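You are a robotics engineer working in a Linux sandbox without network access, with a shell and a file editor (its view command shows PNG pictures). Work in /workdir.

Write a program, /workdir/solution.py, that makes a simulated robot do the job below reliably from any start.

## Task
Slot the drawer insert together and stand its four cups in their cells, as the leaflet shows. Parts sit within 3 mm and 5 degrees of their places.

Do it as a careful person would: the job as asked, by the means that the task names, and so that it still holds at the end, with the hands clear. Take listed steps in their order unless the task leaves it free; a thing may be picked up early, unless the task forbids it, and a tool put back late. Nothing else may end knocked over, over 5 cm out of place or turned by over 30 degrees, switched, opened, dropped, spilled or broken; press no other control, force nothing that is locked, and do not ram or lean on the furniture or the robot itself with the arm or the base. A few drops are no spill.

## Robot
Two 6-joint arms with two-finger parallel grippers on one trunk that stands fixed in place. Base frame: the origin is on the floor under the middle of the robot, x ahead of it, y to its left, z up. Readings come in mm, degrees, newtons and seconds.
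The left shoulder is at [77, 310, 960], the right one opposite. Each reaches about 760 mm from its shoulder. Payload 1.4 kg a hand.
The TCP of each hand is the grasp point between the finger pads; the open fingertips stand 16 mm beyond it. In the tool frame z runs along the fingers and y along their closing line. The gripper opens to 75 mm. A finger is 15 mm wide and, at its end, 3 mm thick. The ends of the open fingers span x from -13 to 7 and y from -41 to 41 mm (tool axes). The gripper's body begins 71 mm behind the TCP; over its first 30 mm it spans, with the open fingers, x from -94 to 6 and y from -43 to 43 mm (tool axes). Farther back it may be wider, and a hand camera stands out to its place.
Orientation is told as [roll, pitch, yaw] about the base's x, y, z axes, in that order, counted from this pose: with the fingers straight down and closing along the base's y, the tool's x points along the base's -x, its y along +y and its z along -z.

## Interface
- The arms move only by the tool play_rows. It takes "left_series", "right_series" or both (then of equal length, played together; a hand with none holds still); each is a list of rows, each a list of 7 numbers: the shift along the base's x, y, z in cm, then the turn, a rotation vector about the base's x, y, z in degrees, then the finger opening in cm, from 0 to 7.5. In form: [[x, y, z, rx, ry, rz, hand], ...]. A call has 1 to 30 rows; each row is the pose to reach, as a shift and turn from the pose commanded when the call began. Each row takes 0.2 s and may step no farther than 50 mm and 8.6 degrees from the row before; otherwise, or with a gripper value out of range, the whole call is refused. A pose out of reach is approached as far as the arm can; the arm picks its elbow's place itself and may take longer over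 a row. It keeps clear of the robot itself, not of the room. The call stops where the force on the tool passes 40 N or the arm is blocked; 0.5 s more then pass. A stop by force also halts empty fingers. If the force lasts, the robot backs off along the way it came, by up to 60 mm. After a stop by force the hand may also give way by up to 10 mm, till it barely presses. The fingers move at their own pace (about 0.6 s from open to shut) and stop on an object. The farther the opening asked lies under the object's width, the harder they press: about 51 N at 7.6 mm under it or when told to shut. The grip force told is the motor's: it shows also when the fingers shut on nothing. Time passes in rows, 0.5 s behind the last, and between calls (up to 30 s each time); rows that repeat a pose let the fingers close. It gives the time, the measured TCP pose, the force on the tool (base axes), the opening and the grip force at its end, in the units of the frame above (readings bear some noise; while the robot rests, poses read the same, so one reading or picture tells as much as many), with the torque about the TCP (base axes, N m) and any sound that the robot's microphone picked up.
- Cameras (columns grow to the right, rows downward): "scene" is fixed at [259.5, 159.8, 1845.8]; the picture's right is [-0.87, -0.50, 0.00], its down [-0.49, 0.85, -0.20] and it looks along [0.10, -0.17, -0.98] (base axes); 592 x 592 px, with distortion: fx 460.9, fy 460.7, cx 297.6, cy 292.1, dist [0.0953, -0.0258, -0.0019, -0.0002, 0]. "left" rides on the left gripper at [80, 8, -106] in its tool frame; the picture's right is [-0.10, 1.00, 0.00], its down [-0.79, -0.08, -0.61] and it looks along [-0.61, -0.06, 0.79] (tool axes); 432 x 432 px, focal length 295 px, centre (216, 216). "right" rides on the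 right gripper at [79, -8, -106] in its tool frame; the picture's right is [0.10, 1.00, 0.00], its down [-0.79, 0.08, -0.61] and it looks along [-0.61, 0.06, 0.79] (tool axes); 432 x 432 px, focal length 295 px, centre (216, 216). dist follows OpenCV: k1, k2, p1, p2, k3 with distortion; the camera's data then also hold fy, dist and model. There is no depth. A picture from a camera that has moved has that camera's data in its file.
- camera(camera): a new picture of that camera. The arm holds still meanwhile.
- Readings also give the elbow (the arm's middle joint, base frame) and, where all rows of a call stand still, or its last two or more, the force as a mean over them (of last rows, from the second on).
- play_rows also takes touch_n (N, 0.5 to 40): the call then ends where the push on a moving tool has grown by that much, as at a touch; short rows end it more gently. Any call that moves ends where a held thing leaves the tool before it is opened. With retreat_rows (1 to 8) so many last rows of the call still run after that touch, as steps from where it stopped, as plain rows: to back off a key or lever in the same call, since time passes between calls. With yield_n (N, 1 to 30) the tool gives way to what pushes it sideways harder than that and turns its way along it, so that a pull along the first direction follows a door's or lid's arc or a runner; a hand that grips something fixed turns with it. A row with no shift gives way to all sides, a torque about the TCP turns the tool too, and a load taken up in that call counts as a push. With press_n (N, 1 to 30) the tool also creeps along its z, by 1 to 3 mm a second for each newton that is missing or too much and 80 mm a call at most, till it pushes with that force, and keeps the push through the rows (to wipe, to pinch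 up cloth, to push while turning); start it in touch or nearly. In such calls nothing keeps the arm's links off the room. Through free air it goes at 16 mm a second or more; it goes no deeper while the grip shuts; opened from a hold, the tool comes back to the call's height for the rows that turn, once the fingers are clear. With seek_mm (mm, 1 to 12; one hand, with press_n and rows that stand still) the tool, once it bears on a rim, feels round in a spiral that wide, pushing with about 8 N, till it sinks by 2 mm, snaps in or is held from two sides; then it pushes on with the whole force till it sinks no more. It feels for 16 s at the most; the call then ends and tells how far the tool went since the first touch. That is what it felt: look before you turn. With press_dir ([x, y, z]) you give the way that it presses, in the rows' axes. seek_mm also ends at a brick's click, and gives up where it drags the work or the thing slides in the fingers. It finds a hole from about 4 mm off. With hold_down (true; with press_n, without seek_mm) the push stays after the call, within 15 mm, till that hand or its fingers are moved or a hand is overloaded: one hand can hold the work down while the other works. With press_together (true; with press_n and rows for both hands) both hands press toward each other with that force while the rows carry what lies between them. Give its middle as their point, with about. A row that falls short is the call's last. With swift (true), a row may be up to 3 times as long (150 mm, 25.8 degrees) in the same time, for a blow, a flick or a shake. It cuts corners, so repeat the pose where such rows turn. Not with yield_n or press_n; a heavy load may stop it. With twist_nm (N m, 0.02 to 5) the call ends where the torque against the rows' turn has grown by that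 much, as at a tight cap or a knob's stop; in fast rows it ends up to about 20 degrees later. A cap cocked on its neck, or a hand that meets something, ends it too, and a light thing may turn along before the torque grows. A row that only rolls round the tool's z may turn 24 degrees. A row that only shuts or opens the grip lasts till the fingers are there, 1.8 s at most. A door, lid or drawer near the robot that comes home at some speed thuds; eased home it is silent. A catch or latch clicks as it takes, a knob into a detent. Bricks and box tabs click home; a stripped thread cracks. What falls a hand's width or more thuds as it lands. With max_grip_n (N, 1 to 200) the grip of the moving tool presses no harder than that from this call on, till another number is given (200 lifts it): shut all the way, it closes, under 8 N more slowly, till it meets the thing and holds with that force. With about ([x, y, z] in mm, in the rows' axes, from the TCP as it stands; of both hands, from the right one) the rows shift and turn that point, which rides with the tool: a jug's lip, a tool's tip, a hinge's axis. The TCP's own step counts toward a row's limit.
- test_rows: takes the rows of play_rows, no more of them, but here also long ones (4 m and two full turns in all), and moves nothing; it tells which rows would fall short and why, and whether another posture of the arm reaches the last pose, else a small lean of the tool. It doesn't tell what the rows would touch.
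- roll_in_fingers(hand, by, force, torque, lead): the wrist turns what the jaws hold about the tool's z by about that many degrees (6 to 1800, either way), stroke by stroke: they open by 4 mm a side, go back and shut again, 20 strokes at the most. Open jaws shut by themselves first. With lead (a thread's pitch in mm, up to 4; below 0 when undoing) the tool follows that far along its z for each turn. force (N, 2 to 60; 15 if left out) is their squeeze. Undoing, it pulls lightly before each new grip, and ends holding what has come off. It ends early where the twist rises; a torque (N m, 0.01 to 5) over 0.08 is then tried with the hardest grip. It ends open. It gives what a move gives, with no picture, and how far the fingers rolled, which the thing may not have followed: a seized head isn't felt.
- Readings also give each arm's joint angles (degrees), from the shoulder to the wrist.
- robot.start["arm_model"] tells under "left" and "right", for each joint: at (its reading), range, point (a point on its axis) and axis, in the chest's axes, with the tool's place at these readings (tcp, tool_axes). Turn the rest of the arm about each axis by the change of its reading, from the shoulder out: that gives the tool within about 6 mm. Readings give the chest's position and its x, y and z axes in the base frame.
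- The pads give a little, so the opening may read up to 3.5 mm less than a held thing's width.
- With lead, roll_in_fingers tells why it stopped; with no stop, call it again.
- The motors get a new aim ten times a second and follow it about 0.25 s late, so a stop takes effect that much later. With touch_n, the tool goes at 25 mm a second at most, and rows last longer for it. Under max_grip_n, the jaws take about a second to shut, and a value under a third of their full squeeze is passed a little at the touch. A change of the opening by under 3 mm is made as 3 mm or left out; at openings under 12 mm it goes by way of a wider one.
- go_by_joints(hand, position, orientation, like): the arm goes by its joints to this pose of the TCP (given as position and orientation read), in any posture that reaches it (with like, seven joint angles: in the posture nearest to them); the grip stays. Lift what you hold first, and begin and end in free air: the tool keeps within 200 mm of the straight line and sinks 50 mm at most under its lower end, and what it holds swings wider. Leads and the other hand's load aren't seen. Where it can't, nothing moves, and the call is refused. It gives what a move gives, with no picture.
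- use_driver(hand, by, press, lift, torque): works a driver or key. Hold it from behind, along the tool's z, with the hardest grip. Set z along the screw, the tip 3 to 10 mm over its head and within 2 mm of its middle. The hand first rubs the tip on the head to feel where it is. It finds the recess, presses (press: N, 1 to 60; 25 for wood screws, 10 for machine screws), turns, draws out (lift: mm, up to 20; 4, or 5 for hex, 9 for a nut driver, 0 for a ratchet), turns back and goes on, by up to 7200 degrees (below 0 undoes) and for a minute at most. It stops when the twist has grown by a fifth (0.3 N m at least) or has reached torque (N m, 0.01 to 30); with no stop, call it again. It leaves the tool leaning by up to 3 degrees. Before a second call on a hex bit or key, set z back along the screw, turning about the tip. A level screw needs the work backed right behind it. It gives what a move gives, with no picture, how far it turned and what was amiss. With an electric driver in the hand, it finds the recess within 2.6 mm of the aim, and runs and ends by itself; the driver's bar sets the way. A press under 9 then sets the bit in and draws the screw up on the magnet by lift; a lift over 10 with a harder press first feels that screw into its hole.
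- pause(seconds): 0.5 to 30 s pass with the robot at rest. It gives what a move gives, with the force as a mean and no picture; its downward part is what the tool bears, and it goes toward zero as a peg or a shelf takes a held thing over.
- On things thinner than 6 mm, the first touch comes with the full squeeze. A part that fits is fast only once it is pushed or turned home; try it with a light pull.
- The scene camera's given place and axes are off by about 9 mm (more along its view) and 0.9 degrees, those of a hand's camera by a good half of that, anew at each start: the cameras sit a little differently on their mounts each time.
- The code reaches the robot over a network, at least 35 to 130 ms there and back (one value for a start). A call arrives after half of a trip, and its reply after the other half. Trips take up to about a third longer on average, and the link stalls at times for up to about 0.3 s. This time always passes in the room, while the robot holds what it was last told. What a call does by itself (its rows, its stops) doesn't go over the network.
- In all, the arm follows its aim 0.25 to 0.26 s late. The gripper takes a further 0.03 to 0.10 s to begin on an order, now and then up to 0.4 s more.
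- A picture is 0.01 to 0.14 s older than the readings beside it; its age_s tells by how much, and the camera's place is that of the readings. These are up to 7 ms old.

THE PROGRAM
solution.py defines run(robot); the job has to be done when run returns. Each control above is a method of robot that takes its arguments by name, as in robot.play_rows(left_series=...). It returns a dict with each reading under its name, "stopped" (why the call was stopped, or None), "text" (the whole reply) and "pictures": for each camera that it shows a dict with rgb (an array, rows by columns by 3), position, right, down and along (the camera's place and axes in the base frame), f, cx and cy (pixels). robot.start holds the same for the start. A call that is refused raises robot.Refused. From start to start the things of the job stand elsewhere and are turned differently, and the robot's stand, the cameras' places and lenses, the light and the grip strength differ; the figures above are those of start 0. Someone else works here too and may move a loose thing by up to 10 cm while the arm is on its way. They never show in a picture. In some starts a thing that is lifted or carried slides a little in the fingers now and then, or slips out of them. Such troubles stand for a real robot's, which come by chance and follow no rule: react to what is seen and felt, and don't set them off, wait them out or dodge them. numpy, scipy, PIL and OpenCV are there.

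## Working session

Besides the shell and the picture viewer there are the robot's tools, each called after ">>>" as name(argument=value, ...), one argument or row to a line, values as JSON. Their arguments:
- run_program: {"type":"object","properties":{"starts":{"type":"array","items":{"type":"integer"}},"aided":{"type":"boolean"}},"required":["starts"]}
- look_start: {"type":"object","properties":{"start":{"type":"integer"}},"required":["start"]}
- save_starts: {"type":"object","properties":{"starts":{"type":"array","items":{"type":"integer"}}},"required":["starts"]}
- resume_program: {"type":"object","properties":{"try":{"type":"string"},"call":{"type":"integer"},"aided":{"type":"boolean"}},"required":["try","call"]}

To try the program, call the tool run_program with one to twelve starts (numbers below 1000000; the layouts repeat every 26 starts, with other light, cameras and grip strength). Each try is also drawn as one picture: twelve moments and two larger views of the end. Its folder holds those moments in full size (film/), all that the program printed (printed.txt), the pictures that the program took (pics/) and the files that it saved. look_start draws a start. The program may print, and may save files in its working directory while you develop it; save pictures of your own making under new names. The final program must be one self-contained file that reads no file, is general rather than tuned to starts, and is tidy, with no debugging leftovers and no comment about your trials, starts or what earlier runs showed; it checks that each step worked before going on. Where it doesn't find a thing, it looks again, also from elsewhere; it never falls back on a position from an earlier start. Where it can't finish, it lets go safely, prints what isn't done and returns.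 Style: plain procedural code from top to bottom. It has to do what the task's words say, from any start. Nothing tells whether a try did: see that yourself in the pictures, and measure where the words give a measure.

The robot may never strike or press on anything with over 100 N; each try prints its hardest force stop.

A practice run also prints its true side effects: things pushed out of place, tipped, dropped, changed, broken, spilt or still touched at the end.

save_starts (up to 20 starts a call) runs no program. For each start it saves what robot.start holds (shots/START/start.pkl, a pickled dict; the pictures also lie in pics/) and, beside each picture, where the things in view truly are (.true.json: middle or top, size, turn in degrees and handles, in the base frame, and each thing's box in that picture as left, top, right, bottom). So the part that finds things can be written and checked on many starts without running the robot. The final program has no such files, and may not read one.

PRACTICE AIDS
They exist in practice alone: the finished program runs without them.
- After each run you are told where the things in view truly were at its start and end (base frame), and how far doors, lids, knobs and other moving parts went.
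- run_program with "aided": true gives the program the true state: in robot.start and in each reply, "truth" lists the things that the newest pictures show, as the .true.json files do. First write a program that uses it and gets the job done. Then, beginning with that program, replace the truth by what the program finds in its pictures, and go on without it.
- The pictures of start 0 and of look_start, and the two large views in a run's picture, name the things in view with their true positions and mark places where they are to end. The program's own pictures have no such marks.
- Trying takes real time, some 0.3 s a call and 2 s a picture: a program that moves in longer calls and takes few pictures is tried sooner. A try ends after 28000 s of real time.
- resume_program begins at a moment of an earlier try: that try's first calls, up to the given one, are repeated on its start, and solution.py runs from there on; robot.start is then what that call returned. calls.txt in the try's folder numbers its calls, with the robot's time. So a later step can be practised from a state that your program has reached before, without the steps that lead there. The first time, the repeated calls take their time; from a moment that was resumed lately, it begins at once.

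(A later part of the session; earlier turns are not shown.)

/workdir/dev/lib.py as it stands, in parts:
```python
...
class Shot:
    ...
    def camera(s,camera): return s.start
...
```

```bash
cd /workdir && cat > solution.py <<'EOF'
def run(robot):
    s = robot.start
    print(s["time_s"], s["left_position"], s["left_finger_gap"], s["left_gripper_force"], s["left_ft_force"], s["stopped"])
    robot.camera(camera="right")
EOF
```

```text
(no output)
```

>>> resume_program(
  try="021_start261",
  call=190,
  aided=false,
)

```text
start 261: the program ran to its end; ended at 273 s after 1 calls; force stops 0; side effects: insert long1 is still touched; picture: runs/028_start261/film.png
truly, at the start (base frame, mm): insert frame middle [545.0, 61.0, 768.0], turned -91.0 degrees; short divider middle [525.0, 329.0, 765.0], turned 0.0 degrees; short divider middle [525.0, 261.0, 765.0], turned 0.0 degrees; long divider middle [525.0, 363.0, 765.0], turned 0.0 degrees; long divider middle [525.0, 295.0, 765.0], turned 0.0 degrees; long divider middle [525.0, 227.0, 765.0], turned 0.0 degrees; walnut rest bar middle [525.0, -110.0, 757.0], turned 0.0 degrees; teal insert cup middle [376.0, -276.0, 773.0], turned 129.0 degrees; white insert cup middle [424.0, -176.0, 773.0], turned -85.0 degrees; white insert cup middle [582.0, -165.0, 773.0], turned -134.0 degrees; teal insert cup middle [537.0, -255.0, 773.0], turned 2.0 degrees; brown mailer left front ear middle [397.0, -428.0, 741.0], turned to -0.0 degrees (shut 90.0, open 0.0); brown mailer front wall middle [396.0, -550.0, 741.0], turned to 0.0 degrees (shut 90.0, open 0.0); brown mailer left outer wall middle [490.0, -419.0, 741.0], turned to 0.0 degrees (shut 90.0, open 0.0); brown mailer left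 wall top middle [490.0, -383.0, 741.0], turned to 0.0 degrees (shut 90.0, open 0.0); brown mailer middle [490.0, -550.0, 741.0], turned -90.0 degrees
truly, at the end (base frame, mm): insert frame middle [437.0, 63.0, 768.0], turned -90.0 degrees; short divider middle [453.0, 63.0, 771.0], turned -90.0 degrees; short divider middle [516.0, 63.0, 771.0], turned -90.0 degrees; long divider middle [525.0, 363.0, 765.0], turned 0.0 degrees; long divider middle [521.0, 295.0, 870.0], turned 0.0 degrees; long divider middle [437.0, 2.0, 771.0], turned 0.0 degrees; walnut rest bar middle [525.0, -110.0, 757.0], turned 0.0 degrees; white insert cup middle [424.0, -176.0, 773.0], turned -85.0 degrees; white insert cup middle [582.0, -165.0, 773.0], turned -134.0 degrees; teal insert cup middle [537.0, -255.0, 773.0], turned 2.0 degrees; brown mailer left inner wall middle [490.0, -348.0, 741.0], turned to 0.0 degrees (shut 90.0, open 0.0); brown mailer left wall top middle [490.0, -383.0, 741.0], turned to 0.0 degrees (shut 90.0, open 0.0); brown mailer left outer wall middle [490.0, -419.0, 741.0], turned to 0.0 degrees (shut 90.0, open 0.0); brown mailer left back ear middle [583.0, -428.0, 741.0], turned to 0.0 degrees (shut 90.0, open 0.0); brown mailer front wall middle [396.0, -550.0, 741.0], turned to 0.0 degrees (shut 90.0, open 0.0); brown mailer middle [490.0, -550.0, 741.0], turned -90.0 degrees
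truly, parts that move: brown mailer left front ear turns from 90 (shut) to 0 (open) degrees: -0 at the start, -0 to -0 on the way, -0 at the end; brown mailer front wall turns from 90 (shut) to 0 (open) degrees: 0 at the start, 0 to 0 on the way, 0 at the end; brown mailer left outer wall turns from 90 (shut) to 0 (open) degrees: 0 at the start, 0 to 0 on the way, 0 at the end; brown mailer left wall top turns from 90 (shut) to 0 (open) degrees: 0 at the start, 0 to 0 on the way, 0 at the end; brown mailer left inner wall turns from 90 (shut) to 0 (open) degrees: 0 at the start, 0 to 0 on the way, 0 at the end; brown mailer left back ear turns from 90 (shut) to 0 (open) degrees: 0 at the start, 0 to 0 on the way, 0 at the end
272.7 [487.1, 294.0, 889.1] 5.2 52.1 [-0.1, -0.3, -4.9] None
```

```bash
cd /workdir && cp dev/final_a.py solution.py; ls runs | tail -2
```

```text
027_start1001
028_start261
```

```bash
cd /workdir; md5sum solution.py dev/final_a.py; wc -l src/*.py; ls dev; ls runs | tail -20
```

```text
3c09d03bc6b49681af6605934dcc1e8b  solution.py
3c09d03bc6b49681af6605934dcc1e8b  dev/final_a.py
  131 src/a_geom.py
  144 src/b_shapes.py
  188 src/c_state.py
  295 src/d_vision.py
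  263 src/e_motion.py
  170 src/f_find.py
  283 src/g_hand.py
  323 src/h_job.py
   39 src/z_dev.py
 1836 total
V26.pkl
a1.py
a2.py
a3.py
bands.py
base.py
build.py
creep.py
crop.py
e1.py
e2.py
ed.py
ev.py
ev2.py
evp.py
evs.py
falls.py
final_a.py
fr.py
ih.py
jq.py
kin.py
leaf.py
lg.py
lib.py
lint.py
m1.py
m2.py
m3.py
meet.py
mt.py
ops.py
pk.py
post.py
replay.py
shadow.py
sm.py
src_a
st.py
t1.py
t2.py
t3.py
t4.py
t5.py
t6.py
tr.py
v1.py
views.py
vis0.py
x1.py
x2.py
x3.py
x4.py
x_drop.py
x_gather.py
x_lean.py
zl.py
zoom.py
021_start270
021_start271
022_start261
023_start261
024_start1001
024_start1002
024_start1003
024_start1004
024_start1005
024_start1006
024_start1007
024_start1008
024_start1009
024_start1010
024_start1011
024_start1012
025_start1002
026_start1001
027_start1001
028_start261
```

```bash
cd /workdir; cat src/g_hand.py
```

```text
# ---------------------------------------------------------------- taking hold and letting go

def carrier(name):
    """The thing that stands on the table and bears this one, or else the thing itself."""
    parent = things[name]["parent"]
    return name if parent is None or parent in HANDS else parent


def close_on(hand, name, grip, hover, opening, widths, force):
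    """Come down on a thing under the hand camera's guidance and shut the fingers; grip is the tool's pose on it."""
    def above(height):
        return drawn_in(hand, raised(where(name) @ grip, height))

    set_opening(hand, 75)
    travel(hand, above(hover + 50))
    expected = where(name)
    look(hand, *dict.fromkeys([carrier(name), name]))
    slide(hand, above(hover))
    if name not in look(hand, *dict.fromkeys([carrier(name), name])):
        things[carrier(name)]["known"] = False
        raise Mishap(f"the {name} is not where it was")
    if norm(difference(expected, where(name))[:3]) > 25:
        raise Mishap(f"the {name} has moved")
    set_opening(hand, opening)
    settle(hand, above(hover))
    slide(hand, where(name) @ grip, pace=7)
    for within in (1.5, 3):
        settle(hand, where(name) @ grip, within, tries=3)
    miss = difference(where(name) @ grip, where(hand))
    if norm(miss[:3]) < 6:
        set_opening(hand, 0, force)
    note("   grip", name, miss, "gap", arms[hand]["gap"], now["reply"][hand + "_gripper_force"])  #DEV
    if not min(widths) - 4 < arms[hand]["gap"] < max(widths) + 2:
        let_go(hand, opening)
        raise Mishap(f"the {hand} hand missed the {name}")


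def take(hand, name, grip, hover, opening, force):
    """Grip a part by its two faces; the pads square it up between them."""
    close_on(hand, name, grip, hover, opening, [2 * size_of(name)[1]], force)
    parent = things[name]["parent"]
    if parent != "frame":
        things[name]["grip"] = hand, raised(grip, 2), hover, opening, force
    if parent not in (*HANDS, "frame"):
        things[name]["places"] = [(parent, inv(where(parent)) @ where(name))]
    held = inv(where(hand)) @ where(name)
    across = np.array([0, np.sign(held[1, 1]), 0])
    along = held[:3, 0] * [1, 0, 1] / norm(held[::2, 0])
    squared = pose(held[:3, 3] * [1, 0, 1], np.array([along, across, np.cross(along, across)]).T)
    put(name, hand, squared, [1.5, 0.4, 1.5, 0.5, 0.8, 0.5])
    arms[hand]["holds"] = name


def rise(hand, height):
    slide(hand, raised(where(hand), 30), drawn_in(hand, raised(where(hand), height)), pace=12, free=False)


def let_go(hand, opening):
    arms[hand]["holds"] = None
    set_opening(hand, opening)
    rise(hand, 85)
    set_opening(hand, 75)


def tool_for(hand, T):
    """The tool's pose that brings what the hand holds to T."""
    return T @ inv(where(arms[hand]["holds"])) @ where(hand)


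# ---------------------------------------------------------------- moving the frame

def shift_frame(x):
    """Slide the frame over the table by its near wall, between the rack and the bar's holder."""
    for _ in range(3):
        find_frame("left")
        goal = pose([x, clear_lane(x), TABLE_Z])
        hand = "left" if goal[1, 3] > 0 else "right"
        travel(OTHER[hand], rest_pose(OTHER[hand]))
        on_wall = tool_pose((WALL / 2 - FRAME_X, 30.25 * now["facing"], 44), -90 * SIDE[hand], 15)
        close_on(hand, "frame", on_wall, 46, 36, [WALL], 200)
        grip = inv(where("frame")) @ where(hand)
        slide(hand, goal @ grip, pace=6, free=False)
        settle(hand, goal @ grip, within=2, tries=1)
        reached = where(hand) @ inv(grip)
        set_on_table("frame", *reached[:2, 3], heading(reached), 4, 2)
        let_go(hand, 36)
        go_to_view(hand, carry(where("frame"), [-20, 0, 40]), -40 * SIDE[hand], 42, 380)
        things["frame"]["known"] = "frame" in look(hand, "frame")
        miss = difference(goal, where("frame"))
        note("   frame", miss)  #DEV
        if known("frame") and norm(miss[:2]) < 12 and abs(miss[5]) < 3:
            return
    raise Mishap("the frame does not slide to its place")


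def clear_lane(x):
    """The y at which the frame, at that x, has the most room between the things beside it."""
    sides = np.array([[u, v, 8, 0] for u in np.linspace(-FRAME_X, FRAME_X, 31) for v in (-FRAME_Y, FRAME_Y)])
    middle = (where("rack")[1, 3] - 82 + where("holder")[1, 3] + 14) / 2
    ignored = ["table", *with_load("frame")]
    return max(middle + np.arange(-12, 13, 2), key=lambda y: room(sides + [x, y, TABLE_Z, 0], ignored))


# ---------------------------------------------------------------- putting a part into the frame

def in_frame(x, y, z, yaw):
    """A pose that is told from the frame's FRONT, as the leaflet tells it."""
    return pose(r=[0, 0, 90 - 90 * now["facing"]]) @ pose([x, y, z], [0, 0, yaw])


def off_seat(name, seat):
    return difference(where("frame") @ seat, where(name))


def watch(name, hand):
    """Measure the held part against the frame with both cameras. Either may have slid a little."""
    sunk = name in CUPS and where(name)[2, 3] < TABLE_Z + FRAME_H - 6   # then too little of it shows
    allow_slide(name, *((0.3, 0.6) if sunk else (1, 25 / size_of(name)[0] + 0.6)))
    loosen("frame", [0.5, 0.5, 0, 0, 0, 0.15])
    seen = look(OTHER[hand], "frame", name) + look(hand, "frame", name)
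    note("   in hand", now["x"][things[name]["slot"]])  #DEV
    return "frame" in seen and name in seen


def foot_corners(name, T):
    """The corners of a part's foot, as seen from a pose in the frame."""
    half, thick, _ = size_of(name)
    return carry(inv(where("frame") @ T) @ where(name), corners([-half, half, -thick, thick, 0, 0]))


def too_high(name, T):
    return foot_corners(name, T)[:, 2].max()


def is_deep(name):
    """Whether a part is so far down in the frame that pulling it out might lift other things."""
    return (np.abs(foot_corners(name, np.eye(4))) < [FRAME_X, FRAME_Y, FRAME_H - 14]).all()


def work_down(hand, name, T):
    """Lower the held part to a pose in the frame, rocking it if it sticks. True if it gets there."""
    for shifts in ([(0, 0, 0)], [(2, 1, -4), (-2, -1, -4), (0, 0, -4)]):
        goals = [tool_for(hand, where("frame") @ T @ pose(shift)) for shift in shifts]
        slide(hand, *goals, pace=4 / len(goals), free=False)
        watch(name, hand)
        note("   step" if len(shifts) == 1 else "   ROCK", off_seat(name, T), "high %.1f" % too_high(name, T), "F", np.array(now["reply"][hand + "_ft_force"]))  #DEV
        if too_high(name, T) < 7.5:
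            return True
    return False


def lower_in(hand, name, steps):
    """Line the held part up at the first of some poses in the frame and lower it through the others."""
    for attempt in range(5):
        goal = tool_for(hand, where("frame") @ steps[0])
        slide(hand, goal)
        settle(hand, goal, tries=2)
        sure = watch(name, hand)
        miss = off_seat(name, steps[0])
        note("   hover", miss, sure)  #DEV
        if attempt and sure and norm(miss[:3]) < 2.5 and norm(miss[3:]) < 1.5:
            break
    return sure and norm(miss[:3]) < 5 and (all(work_down(hand, name, T) for T in steps[1:]) or is_deep(name))


def centre(hand, name, seat):
    """Hold a cup in the middle of its cell, just over the floor, and with the fingertips clear of the walls."""
    for _ in range(4):
        balls = fine_balls(hand, tool_for(hand, where("frame") @ seat), arms[hand]["gap"])
        goal = raised(seat, max(4, TABLE_Z + FRAME_H + 3 - (balls[:, 2] - balls[:, 3]).min()))
        settle(hand, tool_for(hand, where("frame") @ goal), within=1, tries=3)
        watch(name, hand)
        note("   centre", seat[:3, :3] @ off_seat(name, seat)[:3])  #DEV
        if norm(off_seat(name, seat)[:2]) < 1.1:
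            return


def is_seated(name, seat, within):
    miss = off_seat(name, seat)
    return norm(miss[:2]) < within and too_high(name, seat) < within + 0.5 and norm(miss[3:]) < 4


def top_ends(name, T):
    half, _, height = size_of(name)
    return carry(T, [[-half, 0, height + 5], [half, 0, height + 5]])


def over_seat(hand, seat, height):
    """The tool's pose with the held part over its seat, at that height above the table."""
    return drawn_in(hand, tool_for(hand, raised(where("frame") @ seat, height - seat[2, 3])))


def bring_over(hand, name, seat):
    height = where(name)[2, 3] - TABLE_Z
    if height < 80:
        rise(hand, max(30, 90 - height))
    find_frame(OTHER[hand])
    travel(hand, over_seat(hand, seat, 100))


def post_watcher(hand, name, seat, askew):
    """Bring the other hand's camera to where it sees the held part and its seat. True if the frame is there."""
    watcher, half = OTHER[hand], size_of(name)[0]
    yaw = -SIDE[watcher] * (askew + (20 if abs(seat[1, 0]) > 0.5 else 75))
    busy = [over_seat(hand, seat, height) for height in (100, seat[2, 3])]
    go_to_view(watcher, top_ends(name, where("frame") @ seat), yaw, 50, 240 + half / 2, busy)
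    allow_slide(name, 3, 100 / half + 1)
    return "frame" in look(watcher, "frame", name) + look(hand, "frame", name)


def leave_in(hand, name, seat):
    drop = abs(too_high(name, seat))
    put(name, "frame", seat, [2.5, 2.5, 0.5, 0.3, 0.3, 1] if name in CUPS else [1, 1, 1.5 + drop / 2, 0.7, 0.5, 0.5])
    let_go(hand, 64 if name in CUPS else 22)


def release(hand, name, seat, within):
    """Set a part right in its seat, let go and measure it, if in doubt from more sides. True if it sits well."""
    if name in CUPS:
        centre(hand, name, seat)
        note("   tilt", off_seat(name, seat)[3:], "tool", (inv(where("frame")) @ where(hand))[:2, 1]); truth("held", name); arms[hand]["holds"] = None; set_opening(hand, 64); truth("open", name)  #DEV
    else:
        work_down(hand, name, raised(seat, -3))
    leave_in(hand, name, seat)
    if name in CUPS: truth("risen", name)  #DEV
    seen = False
    for viewer, yaw in ((OTHER[hand], None), (hand, 40), (OTHER[hand], 40)):
        if yaw:
            go_to_view(viewer, top_ends(name, where(name)), -yaw * SIDE[viewer], 35, 220 + size_of(name)[0])
        seen |= name in look(viewer, "frame", name)
        note("   SEAT" if yaw is None else "   AGAIN seat", name, seat[:3, :3] @ off_seat(name, seat)[:3], off_seat(name, seat)[3:], seen)  #DEV
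        if seen and is_seated(name, seat, within):
            return True
    things[name]["known"] = seen
    if not seen:
        raise Mishap(f"the {name} did not stay in its place")
    return False


def insert(hand, name, seat, steps):
    """Put a part into its seat by some poses on the way.

    If it catches at the top, begin anew. If it sits badly in the end, grip it again and set it right where it is.
    """
    things[name]["places"][1:] = [("frame", seat)]
    within = 2.0
    for attempt in range(6):
        if not arms[hand]["holds"]:
            note("   AGAIN", name)  #DEV
            find_frame(hand)
            take(hand, name, *things[name]["grip"][1:])
        deep = is_deep(name)
        if not deep:
            bring_over(hand, name, seat)
        things["frame"]["known"] = post_watcher(hand, name, seat, 20 * (attempt % 2)) or deep
        if deep or known("frame") and lower_in(hand, name, [seat @ step for step in steps]):
            if release(hand, name, seat, within):
                return mark_done(name, seat)
            within += 0.3
        else: note("   NOT IN")  #DEV
    raise Mishap(f"the {name} does not go into its place")


def mark_done(name, seat):
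    put(name, "frame", seat, np.zeros(6))
    now["done"][name] = seat


def find_dropped(hand):
    """Withdraw a hand that has lost its part; look for the part where it came from or where it was to go."""
    name, arms[hand]["lost"] = arms[hand]["lost"], None
    let_go(hand, arms[hand]["opening"])
    truth("dropped", name)  #DEV
    last = where(name)
    parent, T = min(things[name]["places"], key=lambda place: norm((where(place[0]) @ place[1] - last)[:2, 3]))
    go_to_view(hand, top_ends(name, where(parent) @ T), -35 * SIDE[hand], 35, 240 + size_of(name)[0])
    put(name, parent, T, [5, 1, 0.5, 1.5, 0.3, 0.5] if parent else [8, 8, 0.1, 0.03, 0.03, 10])
    things[name]["known"] = name in look(hand, *dict.fromkeys([carrier(name), name]))
    note("   DROPPED", name, parent, known(name), difference(where(parent) @ T, where(name)))  #DEV
    if parent == "frame" and known(name) and is_seated(name, T, 2.2):
        mark_done(name, T)
```

```bash
cd /workdir; cat src/h_job.py
```

```text
# ---------------------------------------------------------------- dividers and bar

WORK_X = 435   # where both arms reach all of the frame
BOARDS = {"short 1": (SHORT_GROOVES[0], 0, FLOOR, 90), "short 2": (SHORT_GROOVES[1], 0, FLOOR, 90),
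          "long 1": (0, LONG_GROOVES[0], FLOOR, 0), "long 2": (0, LONG_GROOVES[1], FLOOR, 0),
          "long 3": (0, LONG_GROOVES[2], FLOOR, 0), "bar": (BAR_X, 0, 32, 90)}


def board_grip(hand, name, seat, choices):
    """The first grip, of some places along the board and leans, that leaves the arm bent over the seat."""
    grips = [tool_pose((x, 0, 31 if name == "bar" else 38), 0 if x < 0 else 180, lean) for x, lean in choices]
    return next((grip for grip in grips if reachable(hand, raised(where("frame") @ seat, 65) @ grip, 490)), grips[-1])


def hand_over(name, grip):
    """Pass a long divider from the left hand to the right one, which turns it end for end."""
    crosswise = pose([400, -15, TABLE_Z + 130], [0, 0, -90])
    travel("left", tool_for("left", crosswise))
    go_to_view("right", carry(where(name), [20, 0, 30]), 25, 55, 300, [where("left")])
    allow_slide(name, 3, 2)
    look("right", name)
    take("right", name, grip, 42, 28, 200)
    arms["left"]["holds"] = None
    set_opening("left", 28)
    slide("left", pose([0, 40, 60]) @ where("left"))
    set_opening("left", 75)


def board_steps(name, seat, first):
    """One end goes in first and is set against the frame; then the other end comes down."""
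    entry, slope = FRAME_H - seat[2, 3], size_of(name)[0] * np.radians(3)
    steps = [(-1.3, entry + 6 + slope, 3), (-1.3, entry - 7 + slope, 3), (3, entry - 10 + slope, 3), (2, entry - 10, 0)]
    steps += [(0, lift, 0) for lift in (entry / 2 + 3, entry / 2 - 9) if lift < entry - 12]
    return [pose([first * shift, 0, lift], [0, first * tilt, 0]) for shift, lift, tilt in steps]


def fit_board(name):
    if name in now["done"]:
        return
    if not things[name]["known"]:
        raise Mishap(f"cannot find the {name}")
    lengthwise = name.startswith("long")
    turned = lengthwise and now["facing"] < 0
    hand = "right" if turned or name == "bar" else "left"
    seat = in_frame(*BOARDS[name])
    if not lengthwise:
        seat = pose(seat[:3, 3], [0, 0, -90 * SIDE[hand]])
    if things[name]["parent"] == "holder":
        find_holder()
        take("right", name, board_grip("right", name, seat, [(-30, 20), (-30, 28), (-88, 28)]), 62, 22, 200)
        rise("right", 110)
    elif things[name]["parent"] == "rack":
        find_rack()
        choices = [(-83, 28)] if turned else [(-35, 28), (-88, 28), (-88, 35)]
        take("left", name, board_grip("left", name, seat, choices), 42, 22, 200)
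        rise("left", 110)
    if turned and arms["left"]["holds"]:
        hand_over(name, board_grip("right", name, seat, [(46.5, 28), (108, 28)]))
    insert(hand, name, seat, board_steps(name, seat, -1 if lengthwise and not turned else 1))


# ---------------------------------------------------------------- cups

CELLS = [("teal", 109.5, 90.75), ("white", 109.5, -30.25), ("white", 46.5, 30.25), ("teal", 46.5, -90.75)]
LEANS = np.arange(10, 61, 5)
CUP_FORCE = 45


def cup_grip(lean):
    """The fingertips reach less far down the cup than it stands out of its cell."""
    sin, cos = np.sin(np.radians(lean)), np.cos(np.radians(lean))
    return tool_pose((-20 * sin, 0, CUP_H - 13.5 + 17 * cos + 5 * sin), 0, lean)


def cup_steps(hand, T):
    """The corner towards the arm dips into the cell at T and is set against its walls; then the cup is righted."""
    side = np.sign(carry(inv(T), shoulder_axis(hand))[1])
    corner = np.array([-CUP_FOOT, side * CUP_FOOT, 0])
    steps = [(3, 57, 7), (3, 45, 7), (-2.5, 45, 7), (-2, 37, 0), (0, 16, 0)]
    return [pose(corner + [shift, -side * shift, lift], [-side * tilt, -tilt, 0]) @ pose(-corner)
            for shift, lift, tilt in steps]


def grip_costs(hand, name, T, in_cell=False):
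    """How awkward it is to hold the cup at T, for each of its sides and each lean of the hand."""
    costs = np.full((4, len(LEANS)), np.inf)
    outward = T[:2, 3] - shoulder_axis(hand)[:2]
    for side in range(4):
        askew = abs(wrap(heading(T) + 90 * side - np.degrees(np.arctan2(outward[1], outward[0]))))
        cup = T @ pose(r=[0, 0, 90 * side])
        poses = [raised(cup, 8), cup @ cup_steps(hand, cup)[0], raised(cup, 39)] if in_cell else [cup]
        for k, lean in enumerate(LEANS if askew < 95 else ()):
            tools = [place @ cup_grip(lean) for place in poses]
            if all(reachable(hand, tool, 510) for tool in tools):
                stretch, space = joints_for(hand, tools[-1])[1], room(fine_balls(hand, tools[0], 72), [name])
                if space > 2:
                    costs[side, k] = (((lean - 22) / 20) ** 2 + (askew / 70) ** 2 + (max(0, stretch - 470) / 18) ** 2
                                      + (max(0, 14 - space) / 6) ** 2)
    return costs


def best_carry(starts, ends):
    """The least awkward way between two tables of costs: cost, hand, side at the start, side at the end, lean."""
    options = []
    for hand in starts:
        total = starts[hand][:, None] + ends[hand][None]
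        first, last, k = np.unravel_index(total.argmin(), total.shape)
        options.append((total.min(), hand, first, last, LEANS[k]))
    return min(options)


def free_spots(name):
    """Places on the table, right of the frame, where a part can be stood meanwhile; the roomiest first."""
    half, thick, _ = size_of(name)
    y = where("frame")[1, 3]
    line = [[x, 0, 10] for x in np.linspace(thick - half, half - thick, 9)]
    spots = [pose([u, v, TABLE_Z], [0, 0, yaw])
             for u in range(380, 601, 44) for v in y - np.arange(215, 316, 33) for yaw in (0, 30, 60)]
    spaces = [room(np.c_[carry(spot, line), np.full(9, 1.4 * thick)], [name, "table"]) for spot in spots]
    return [spots[k] for k in np.argsort(np.negative(spaces), kind="stable")
            if spaces[k] > 20 and carry(spots[k], line)[:, 0].min() > TABLE_EDGE + 30]


def plan_carry(name, seat):
    """How to carry the cup straight to its seat, or else to a spot from which it can be; then also that spot."""
    here = {hand: grip_costs(hand, name, where(name)) for hand in HANDS}
    if min(costs.min() for costs in here.values()) > 7.5:
        return None
    there = {hand: grip_costs(hand, name, where("frame") @ seat, True) for hand in HANDS}
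    plans = [(*best_carry(here, there), None)]
    for spot in free_spots(name):
        if min(plans, key=lambda plan: plan[0])[0] < 7:
            break
        between_stop = {hand: grip_costs(hand, name, spot) for hand in HANDS}
        first, second = best_carry(here, between_stop), best_carry(between_stop, there)
        plans.append((0.4 * first[0] + second[0] + 2, *first[1:], spot))
    plan = min(plans, key=lambda plan: plan[0])
    note("   plan", len(plans), "%.1f" % plans[0][0], "%.1f" % plan[0], *plan[1:5], None if plan[5] is None else plan[5][:2, 3])  #DEV
    return plan[1:] if plan[0] < np.inf else None


def plan_drag(hand, name):
    """A pinch on the cup's near corners, which may be somewhat askew to its sides, and a shift towards the arm."""
    inward = (shoulder_axis(hand) - where(name)[:3, 3]) * [1, 1, 0]
    options = []
    choices = range(-30, 31, 10), (20, 15, 11, 8, 5), (46, 54, 62, 69), (0, -30, 30), (100, 60)
    for twist, overlap, lean, way, length in product(*choices):
        cost = (12 / overlap) ** 2 + (twist / 22) ** 2 + (lean / 67) ** 4 + abs(way) / 60 + 60 / length
        options.append((cost, twist, overlap, lean, pose(turn([0, 0, way]) @ inward * length / norm(inward))))
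    for cost, twist, overlap, lean, shift in sorted(options, key=lambda option: option[0]):
        corner = np.sqrt(2) * (CUP_RIM - CUP_ROUND) * np.sin(np.radians(abs(twist) - 45))
        grip = cup_grip(lean)
        grip[:2, 3] = corner + overlap - 18, 2 * np.sign(twist)
        for side in range(4):
            turned = pose(r=[0, 0, 90 * side + twist]) @ grip
            tool = where(name) @ turned
            if tool[:3, 2] @ inward < 0 and reachable(hand, tool, 508):
                balls = [fine_balls(hand, between(tool, shift @ tool, share), 75) for share in (0, 0.3, 0.6, 1)]
                if room(np.vstack([*balls, [*carry(shift @ where(name), [0, 0, 45]), 40]]), [name]) > 2:
                    note("   drag", "%.1f" % cost, twist, overlap, lean, shift[:2, 3])  #DEV
                    return turned, shift
    raise Mishap(f"the {name} is out of reach")


def draw_near(hand, name):
    grip, shift = plan_drag(hand, name)
    close_on(hand, name, grip, 30, 75, [49, 64], 15)
    start, moved = where(hand), shift @ where(name)
    slide(hand, raised(shift @ start, 2), shift @ start, pace=5, free=False)
    set_on_table(name, *moved[:2, 3], heading(moved), 8, 12)
    let_go(hand, 75)


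def set_down(hand, name, spot):
    travel(hand, drawn_in(hand, tool_for(hand, raised(spot, 100))))
    slide(hand, tool_for(hand, raised(spot, 16)))
    settle(hand, tool_for(hand, raised(spot, 16)), within=2, tries=1)
    slide(hand, tool_for(hand, raised(spot, -3)), pace=3, free=False)
    set_on_table(name, *where(name)[:2, 3], heading(where(name)), 3, 3)
    let_go(hand, 2 * size_of(name)[1] + 20)


def set_aside(hand):
    """Leave what the hand holds in the frame if it is in it; else stand it on a free spot, or where it came from."""
    name = arms[hand]["holds"]
    if is_deep(name):
        return leave_in(hand, name, things[name]["places"][1][1])
    rise(hand, 40)
    sides = [spot @ pose(r=[0, 0, yaw]) for spot in free_spots(name) for yaw in range(0, 360, 90 if name in CUPS else 180)]
    for T in sides:
        if reachable(hand, tool_for(hand, T)) and room(fine_balls(hand, tool_for(hand, T), 72), [name]) > 5:
            return set_down(hand, name, T)
    parent, T = things[name]["places"][0]
    set_down(hand, name, where(parent) @ T)


def empty_hands():
    for hand in HANDS:
        if arms[hand]["holds"]:
            set_aside(hand)


def look_at_cup(name):
    """Measure a cup and its neighbours from close by."""
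    middle = carry(where(name), [0, 0, CUP_H / 2])
    outward = middle - shoulder_axis("right")
    go_to_view("right", middle, np.degrees(np.arctan2(outward[1], outward[0])), 35, 250)
    view = snap("right")
    loose = [cup for cup in CUPS if cup not in now["done"] and norm(where(cup)[:2, 3] - middle[:2]) < 150]
    for cup in loose:
        loosen(cup, [4, 4, 0, 0, 0, 6])
    if name not in observe(view, loose):
        things[name]["known"] = False
        spot_cups(view)
        raise Mishap(f"the {name} is not where it was")


def stand_cup(number):
    """Stand the nearest of the loose cups in the farthest free cell of its colour, so that that many are in."""
    for _ in range(5):
        if sum(cup in now["done"] for cup in CUPS) >= number:
            return
        empty_hands()
        for cup in with_load("frame"):
            if cup in CUPS and cup not in now["done"]:
                hand, seat = things[cup]["grip"][0], things[cup]["places"][1][1]
                return insert(hand, cup, seat, cup_steps(hand, where("frame") @ seat))
        find_cups()
        loose = [cup for cup in CUPS if cup not in now["done"]]
        name = min(loose, key=lambda cup: norm(where(cup)[:3, 3] - shoulder_axis("right")))
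        seats = [in_frame(x, y, FLOOR, 0) for colour, x, y in CELLS if name.startswith(colour)]
        seat = max((seat for seat in seats if all(norm(seat[:3, 3] - taken[:3, 3]) > 1 for taken in now["done"].values())),
                   key=lambda seat: seat[0, 3] + seat[1, 3])
        note("=====", name, where(name)[:2, 3], seat[:2, 3])  #DEV
        look_at_cup(name)
        plan = plan_carry(name, seat)
        if plan is None:
            draw_near("right", name)
            continue
        hand, first, last, lean, spot = plan
        set_on_table(name, *where(name)[:2, 3], heading(where(name)) + 90 * first, 3, 3)
        take(hand, name, cup_grip(lean), 45, 72, CUP_FORCE)
        rise(hand, 105)
        look(hand, name)
        quarter = pose(r=[0, 0, 90 * last])
        if spot is None:
            return insert(hand, name, seat @ quarter, cup_steps(hand, where("frame") @ seat @ quarter))
        set_down(hand, name, spot @ quarter)
    raise Mishap(f"the {name} cannot be brought to its cell")


# ---------------------------------------------------------------- the job

def survey():
    for hand in HANDS:
        fit = match(snap(hand), [hand + " fingers"])
        if fit and fit["share"] > 0.55:
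            accept(fit)
    spot_frame(snap("scene"))


def persist(step, *arguments):
    """Do a step, beginning it again after each mishap. False if it fails for good."""
    for attempt in range(5):
        now["variation"] = now["random"].normal(size=3) * 0.2 * attempt
        note("=====", step.__name__, *arguments)  #DEV
        try:
            for hand in HANDS:
                if arms[hand]["lost"]:
                    find_dropped(hand)
            step(*arguments)
            return True
        except (Mishap, now["robot"].Refused) as mishap:
            note("MISHAP", mishap)  #DEV
            reason = mishap
    print(f"Gave up: {reason}.")
    return False


def find_parts():
    find_frame("left")
    find_front()
    find_rack()
    find_holder()
    find_cups()


def inspect():
    """Look the insert over from both sides, and strike off the parts that do not sit in their places."""
    find_frame("left")
    for name, seat in now["done"].items():
        put(name, "frame", seat, [2, 2, 0.5, 0.3, 0.3, 1] if name in CUPS else [0.7, 0.3, 1, 0.3, 0.3, 0.1])
    seen = []
    for hand in HANDS:
        go_to_view(hand, carry(where("frame"), [0, 0, FRAME_H]), -40 * SIDE[hand], 35, 340)
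        seen += look(hand, "frame", *now["done"])
    for name, seat in now["done"].items(): note("END", name, seat[:2, 3], seat[:3, :3] @ off_seat(name, seat)[:3], seen.count(name))  #DEV
    now["done"] = {name: seat for name, seat in now["done"].items() if name in seen and is_seated(name, seat, 3)}


def assemble():
    """Draw the frame near and put the parts in, in the leaflet's order, for as long as each step works."""
    boards = [(fit_board, name) for name in BOARDS]
    cups = [(stand_cup, number + 1) for number in range(len(CUPS))]
    for step, argument in [(shift_frame, WORK_X), *boards, *cups]:
        if not persist(step, argument):
            return


def run(robot):
    begin(robot)
    survey()
    if persist(find_parts):
        home = where("frame")[0, 3] - 15
        assemble()
        if persist(empty_hands):
            truth("before push", None)  #DEV
            persist(shift_frame, home)
            persist(inspect)
    persist(park)
    truth("end", None)  #DEV
    missing = [name for name in (*BOARDS, *CUPS) if name not in now["done"]]
    print(f"Not in place: {', '.join(missing)}." if missing else "All dividers, the bar and the cups are in their places.")
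```

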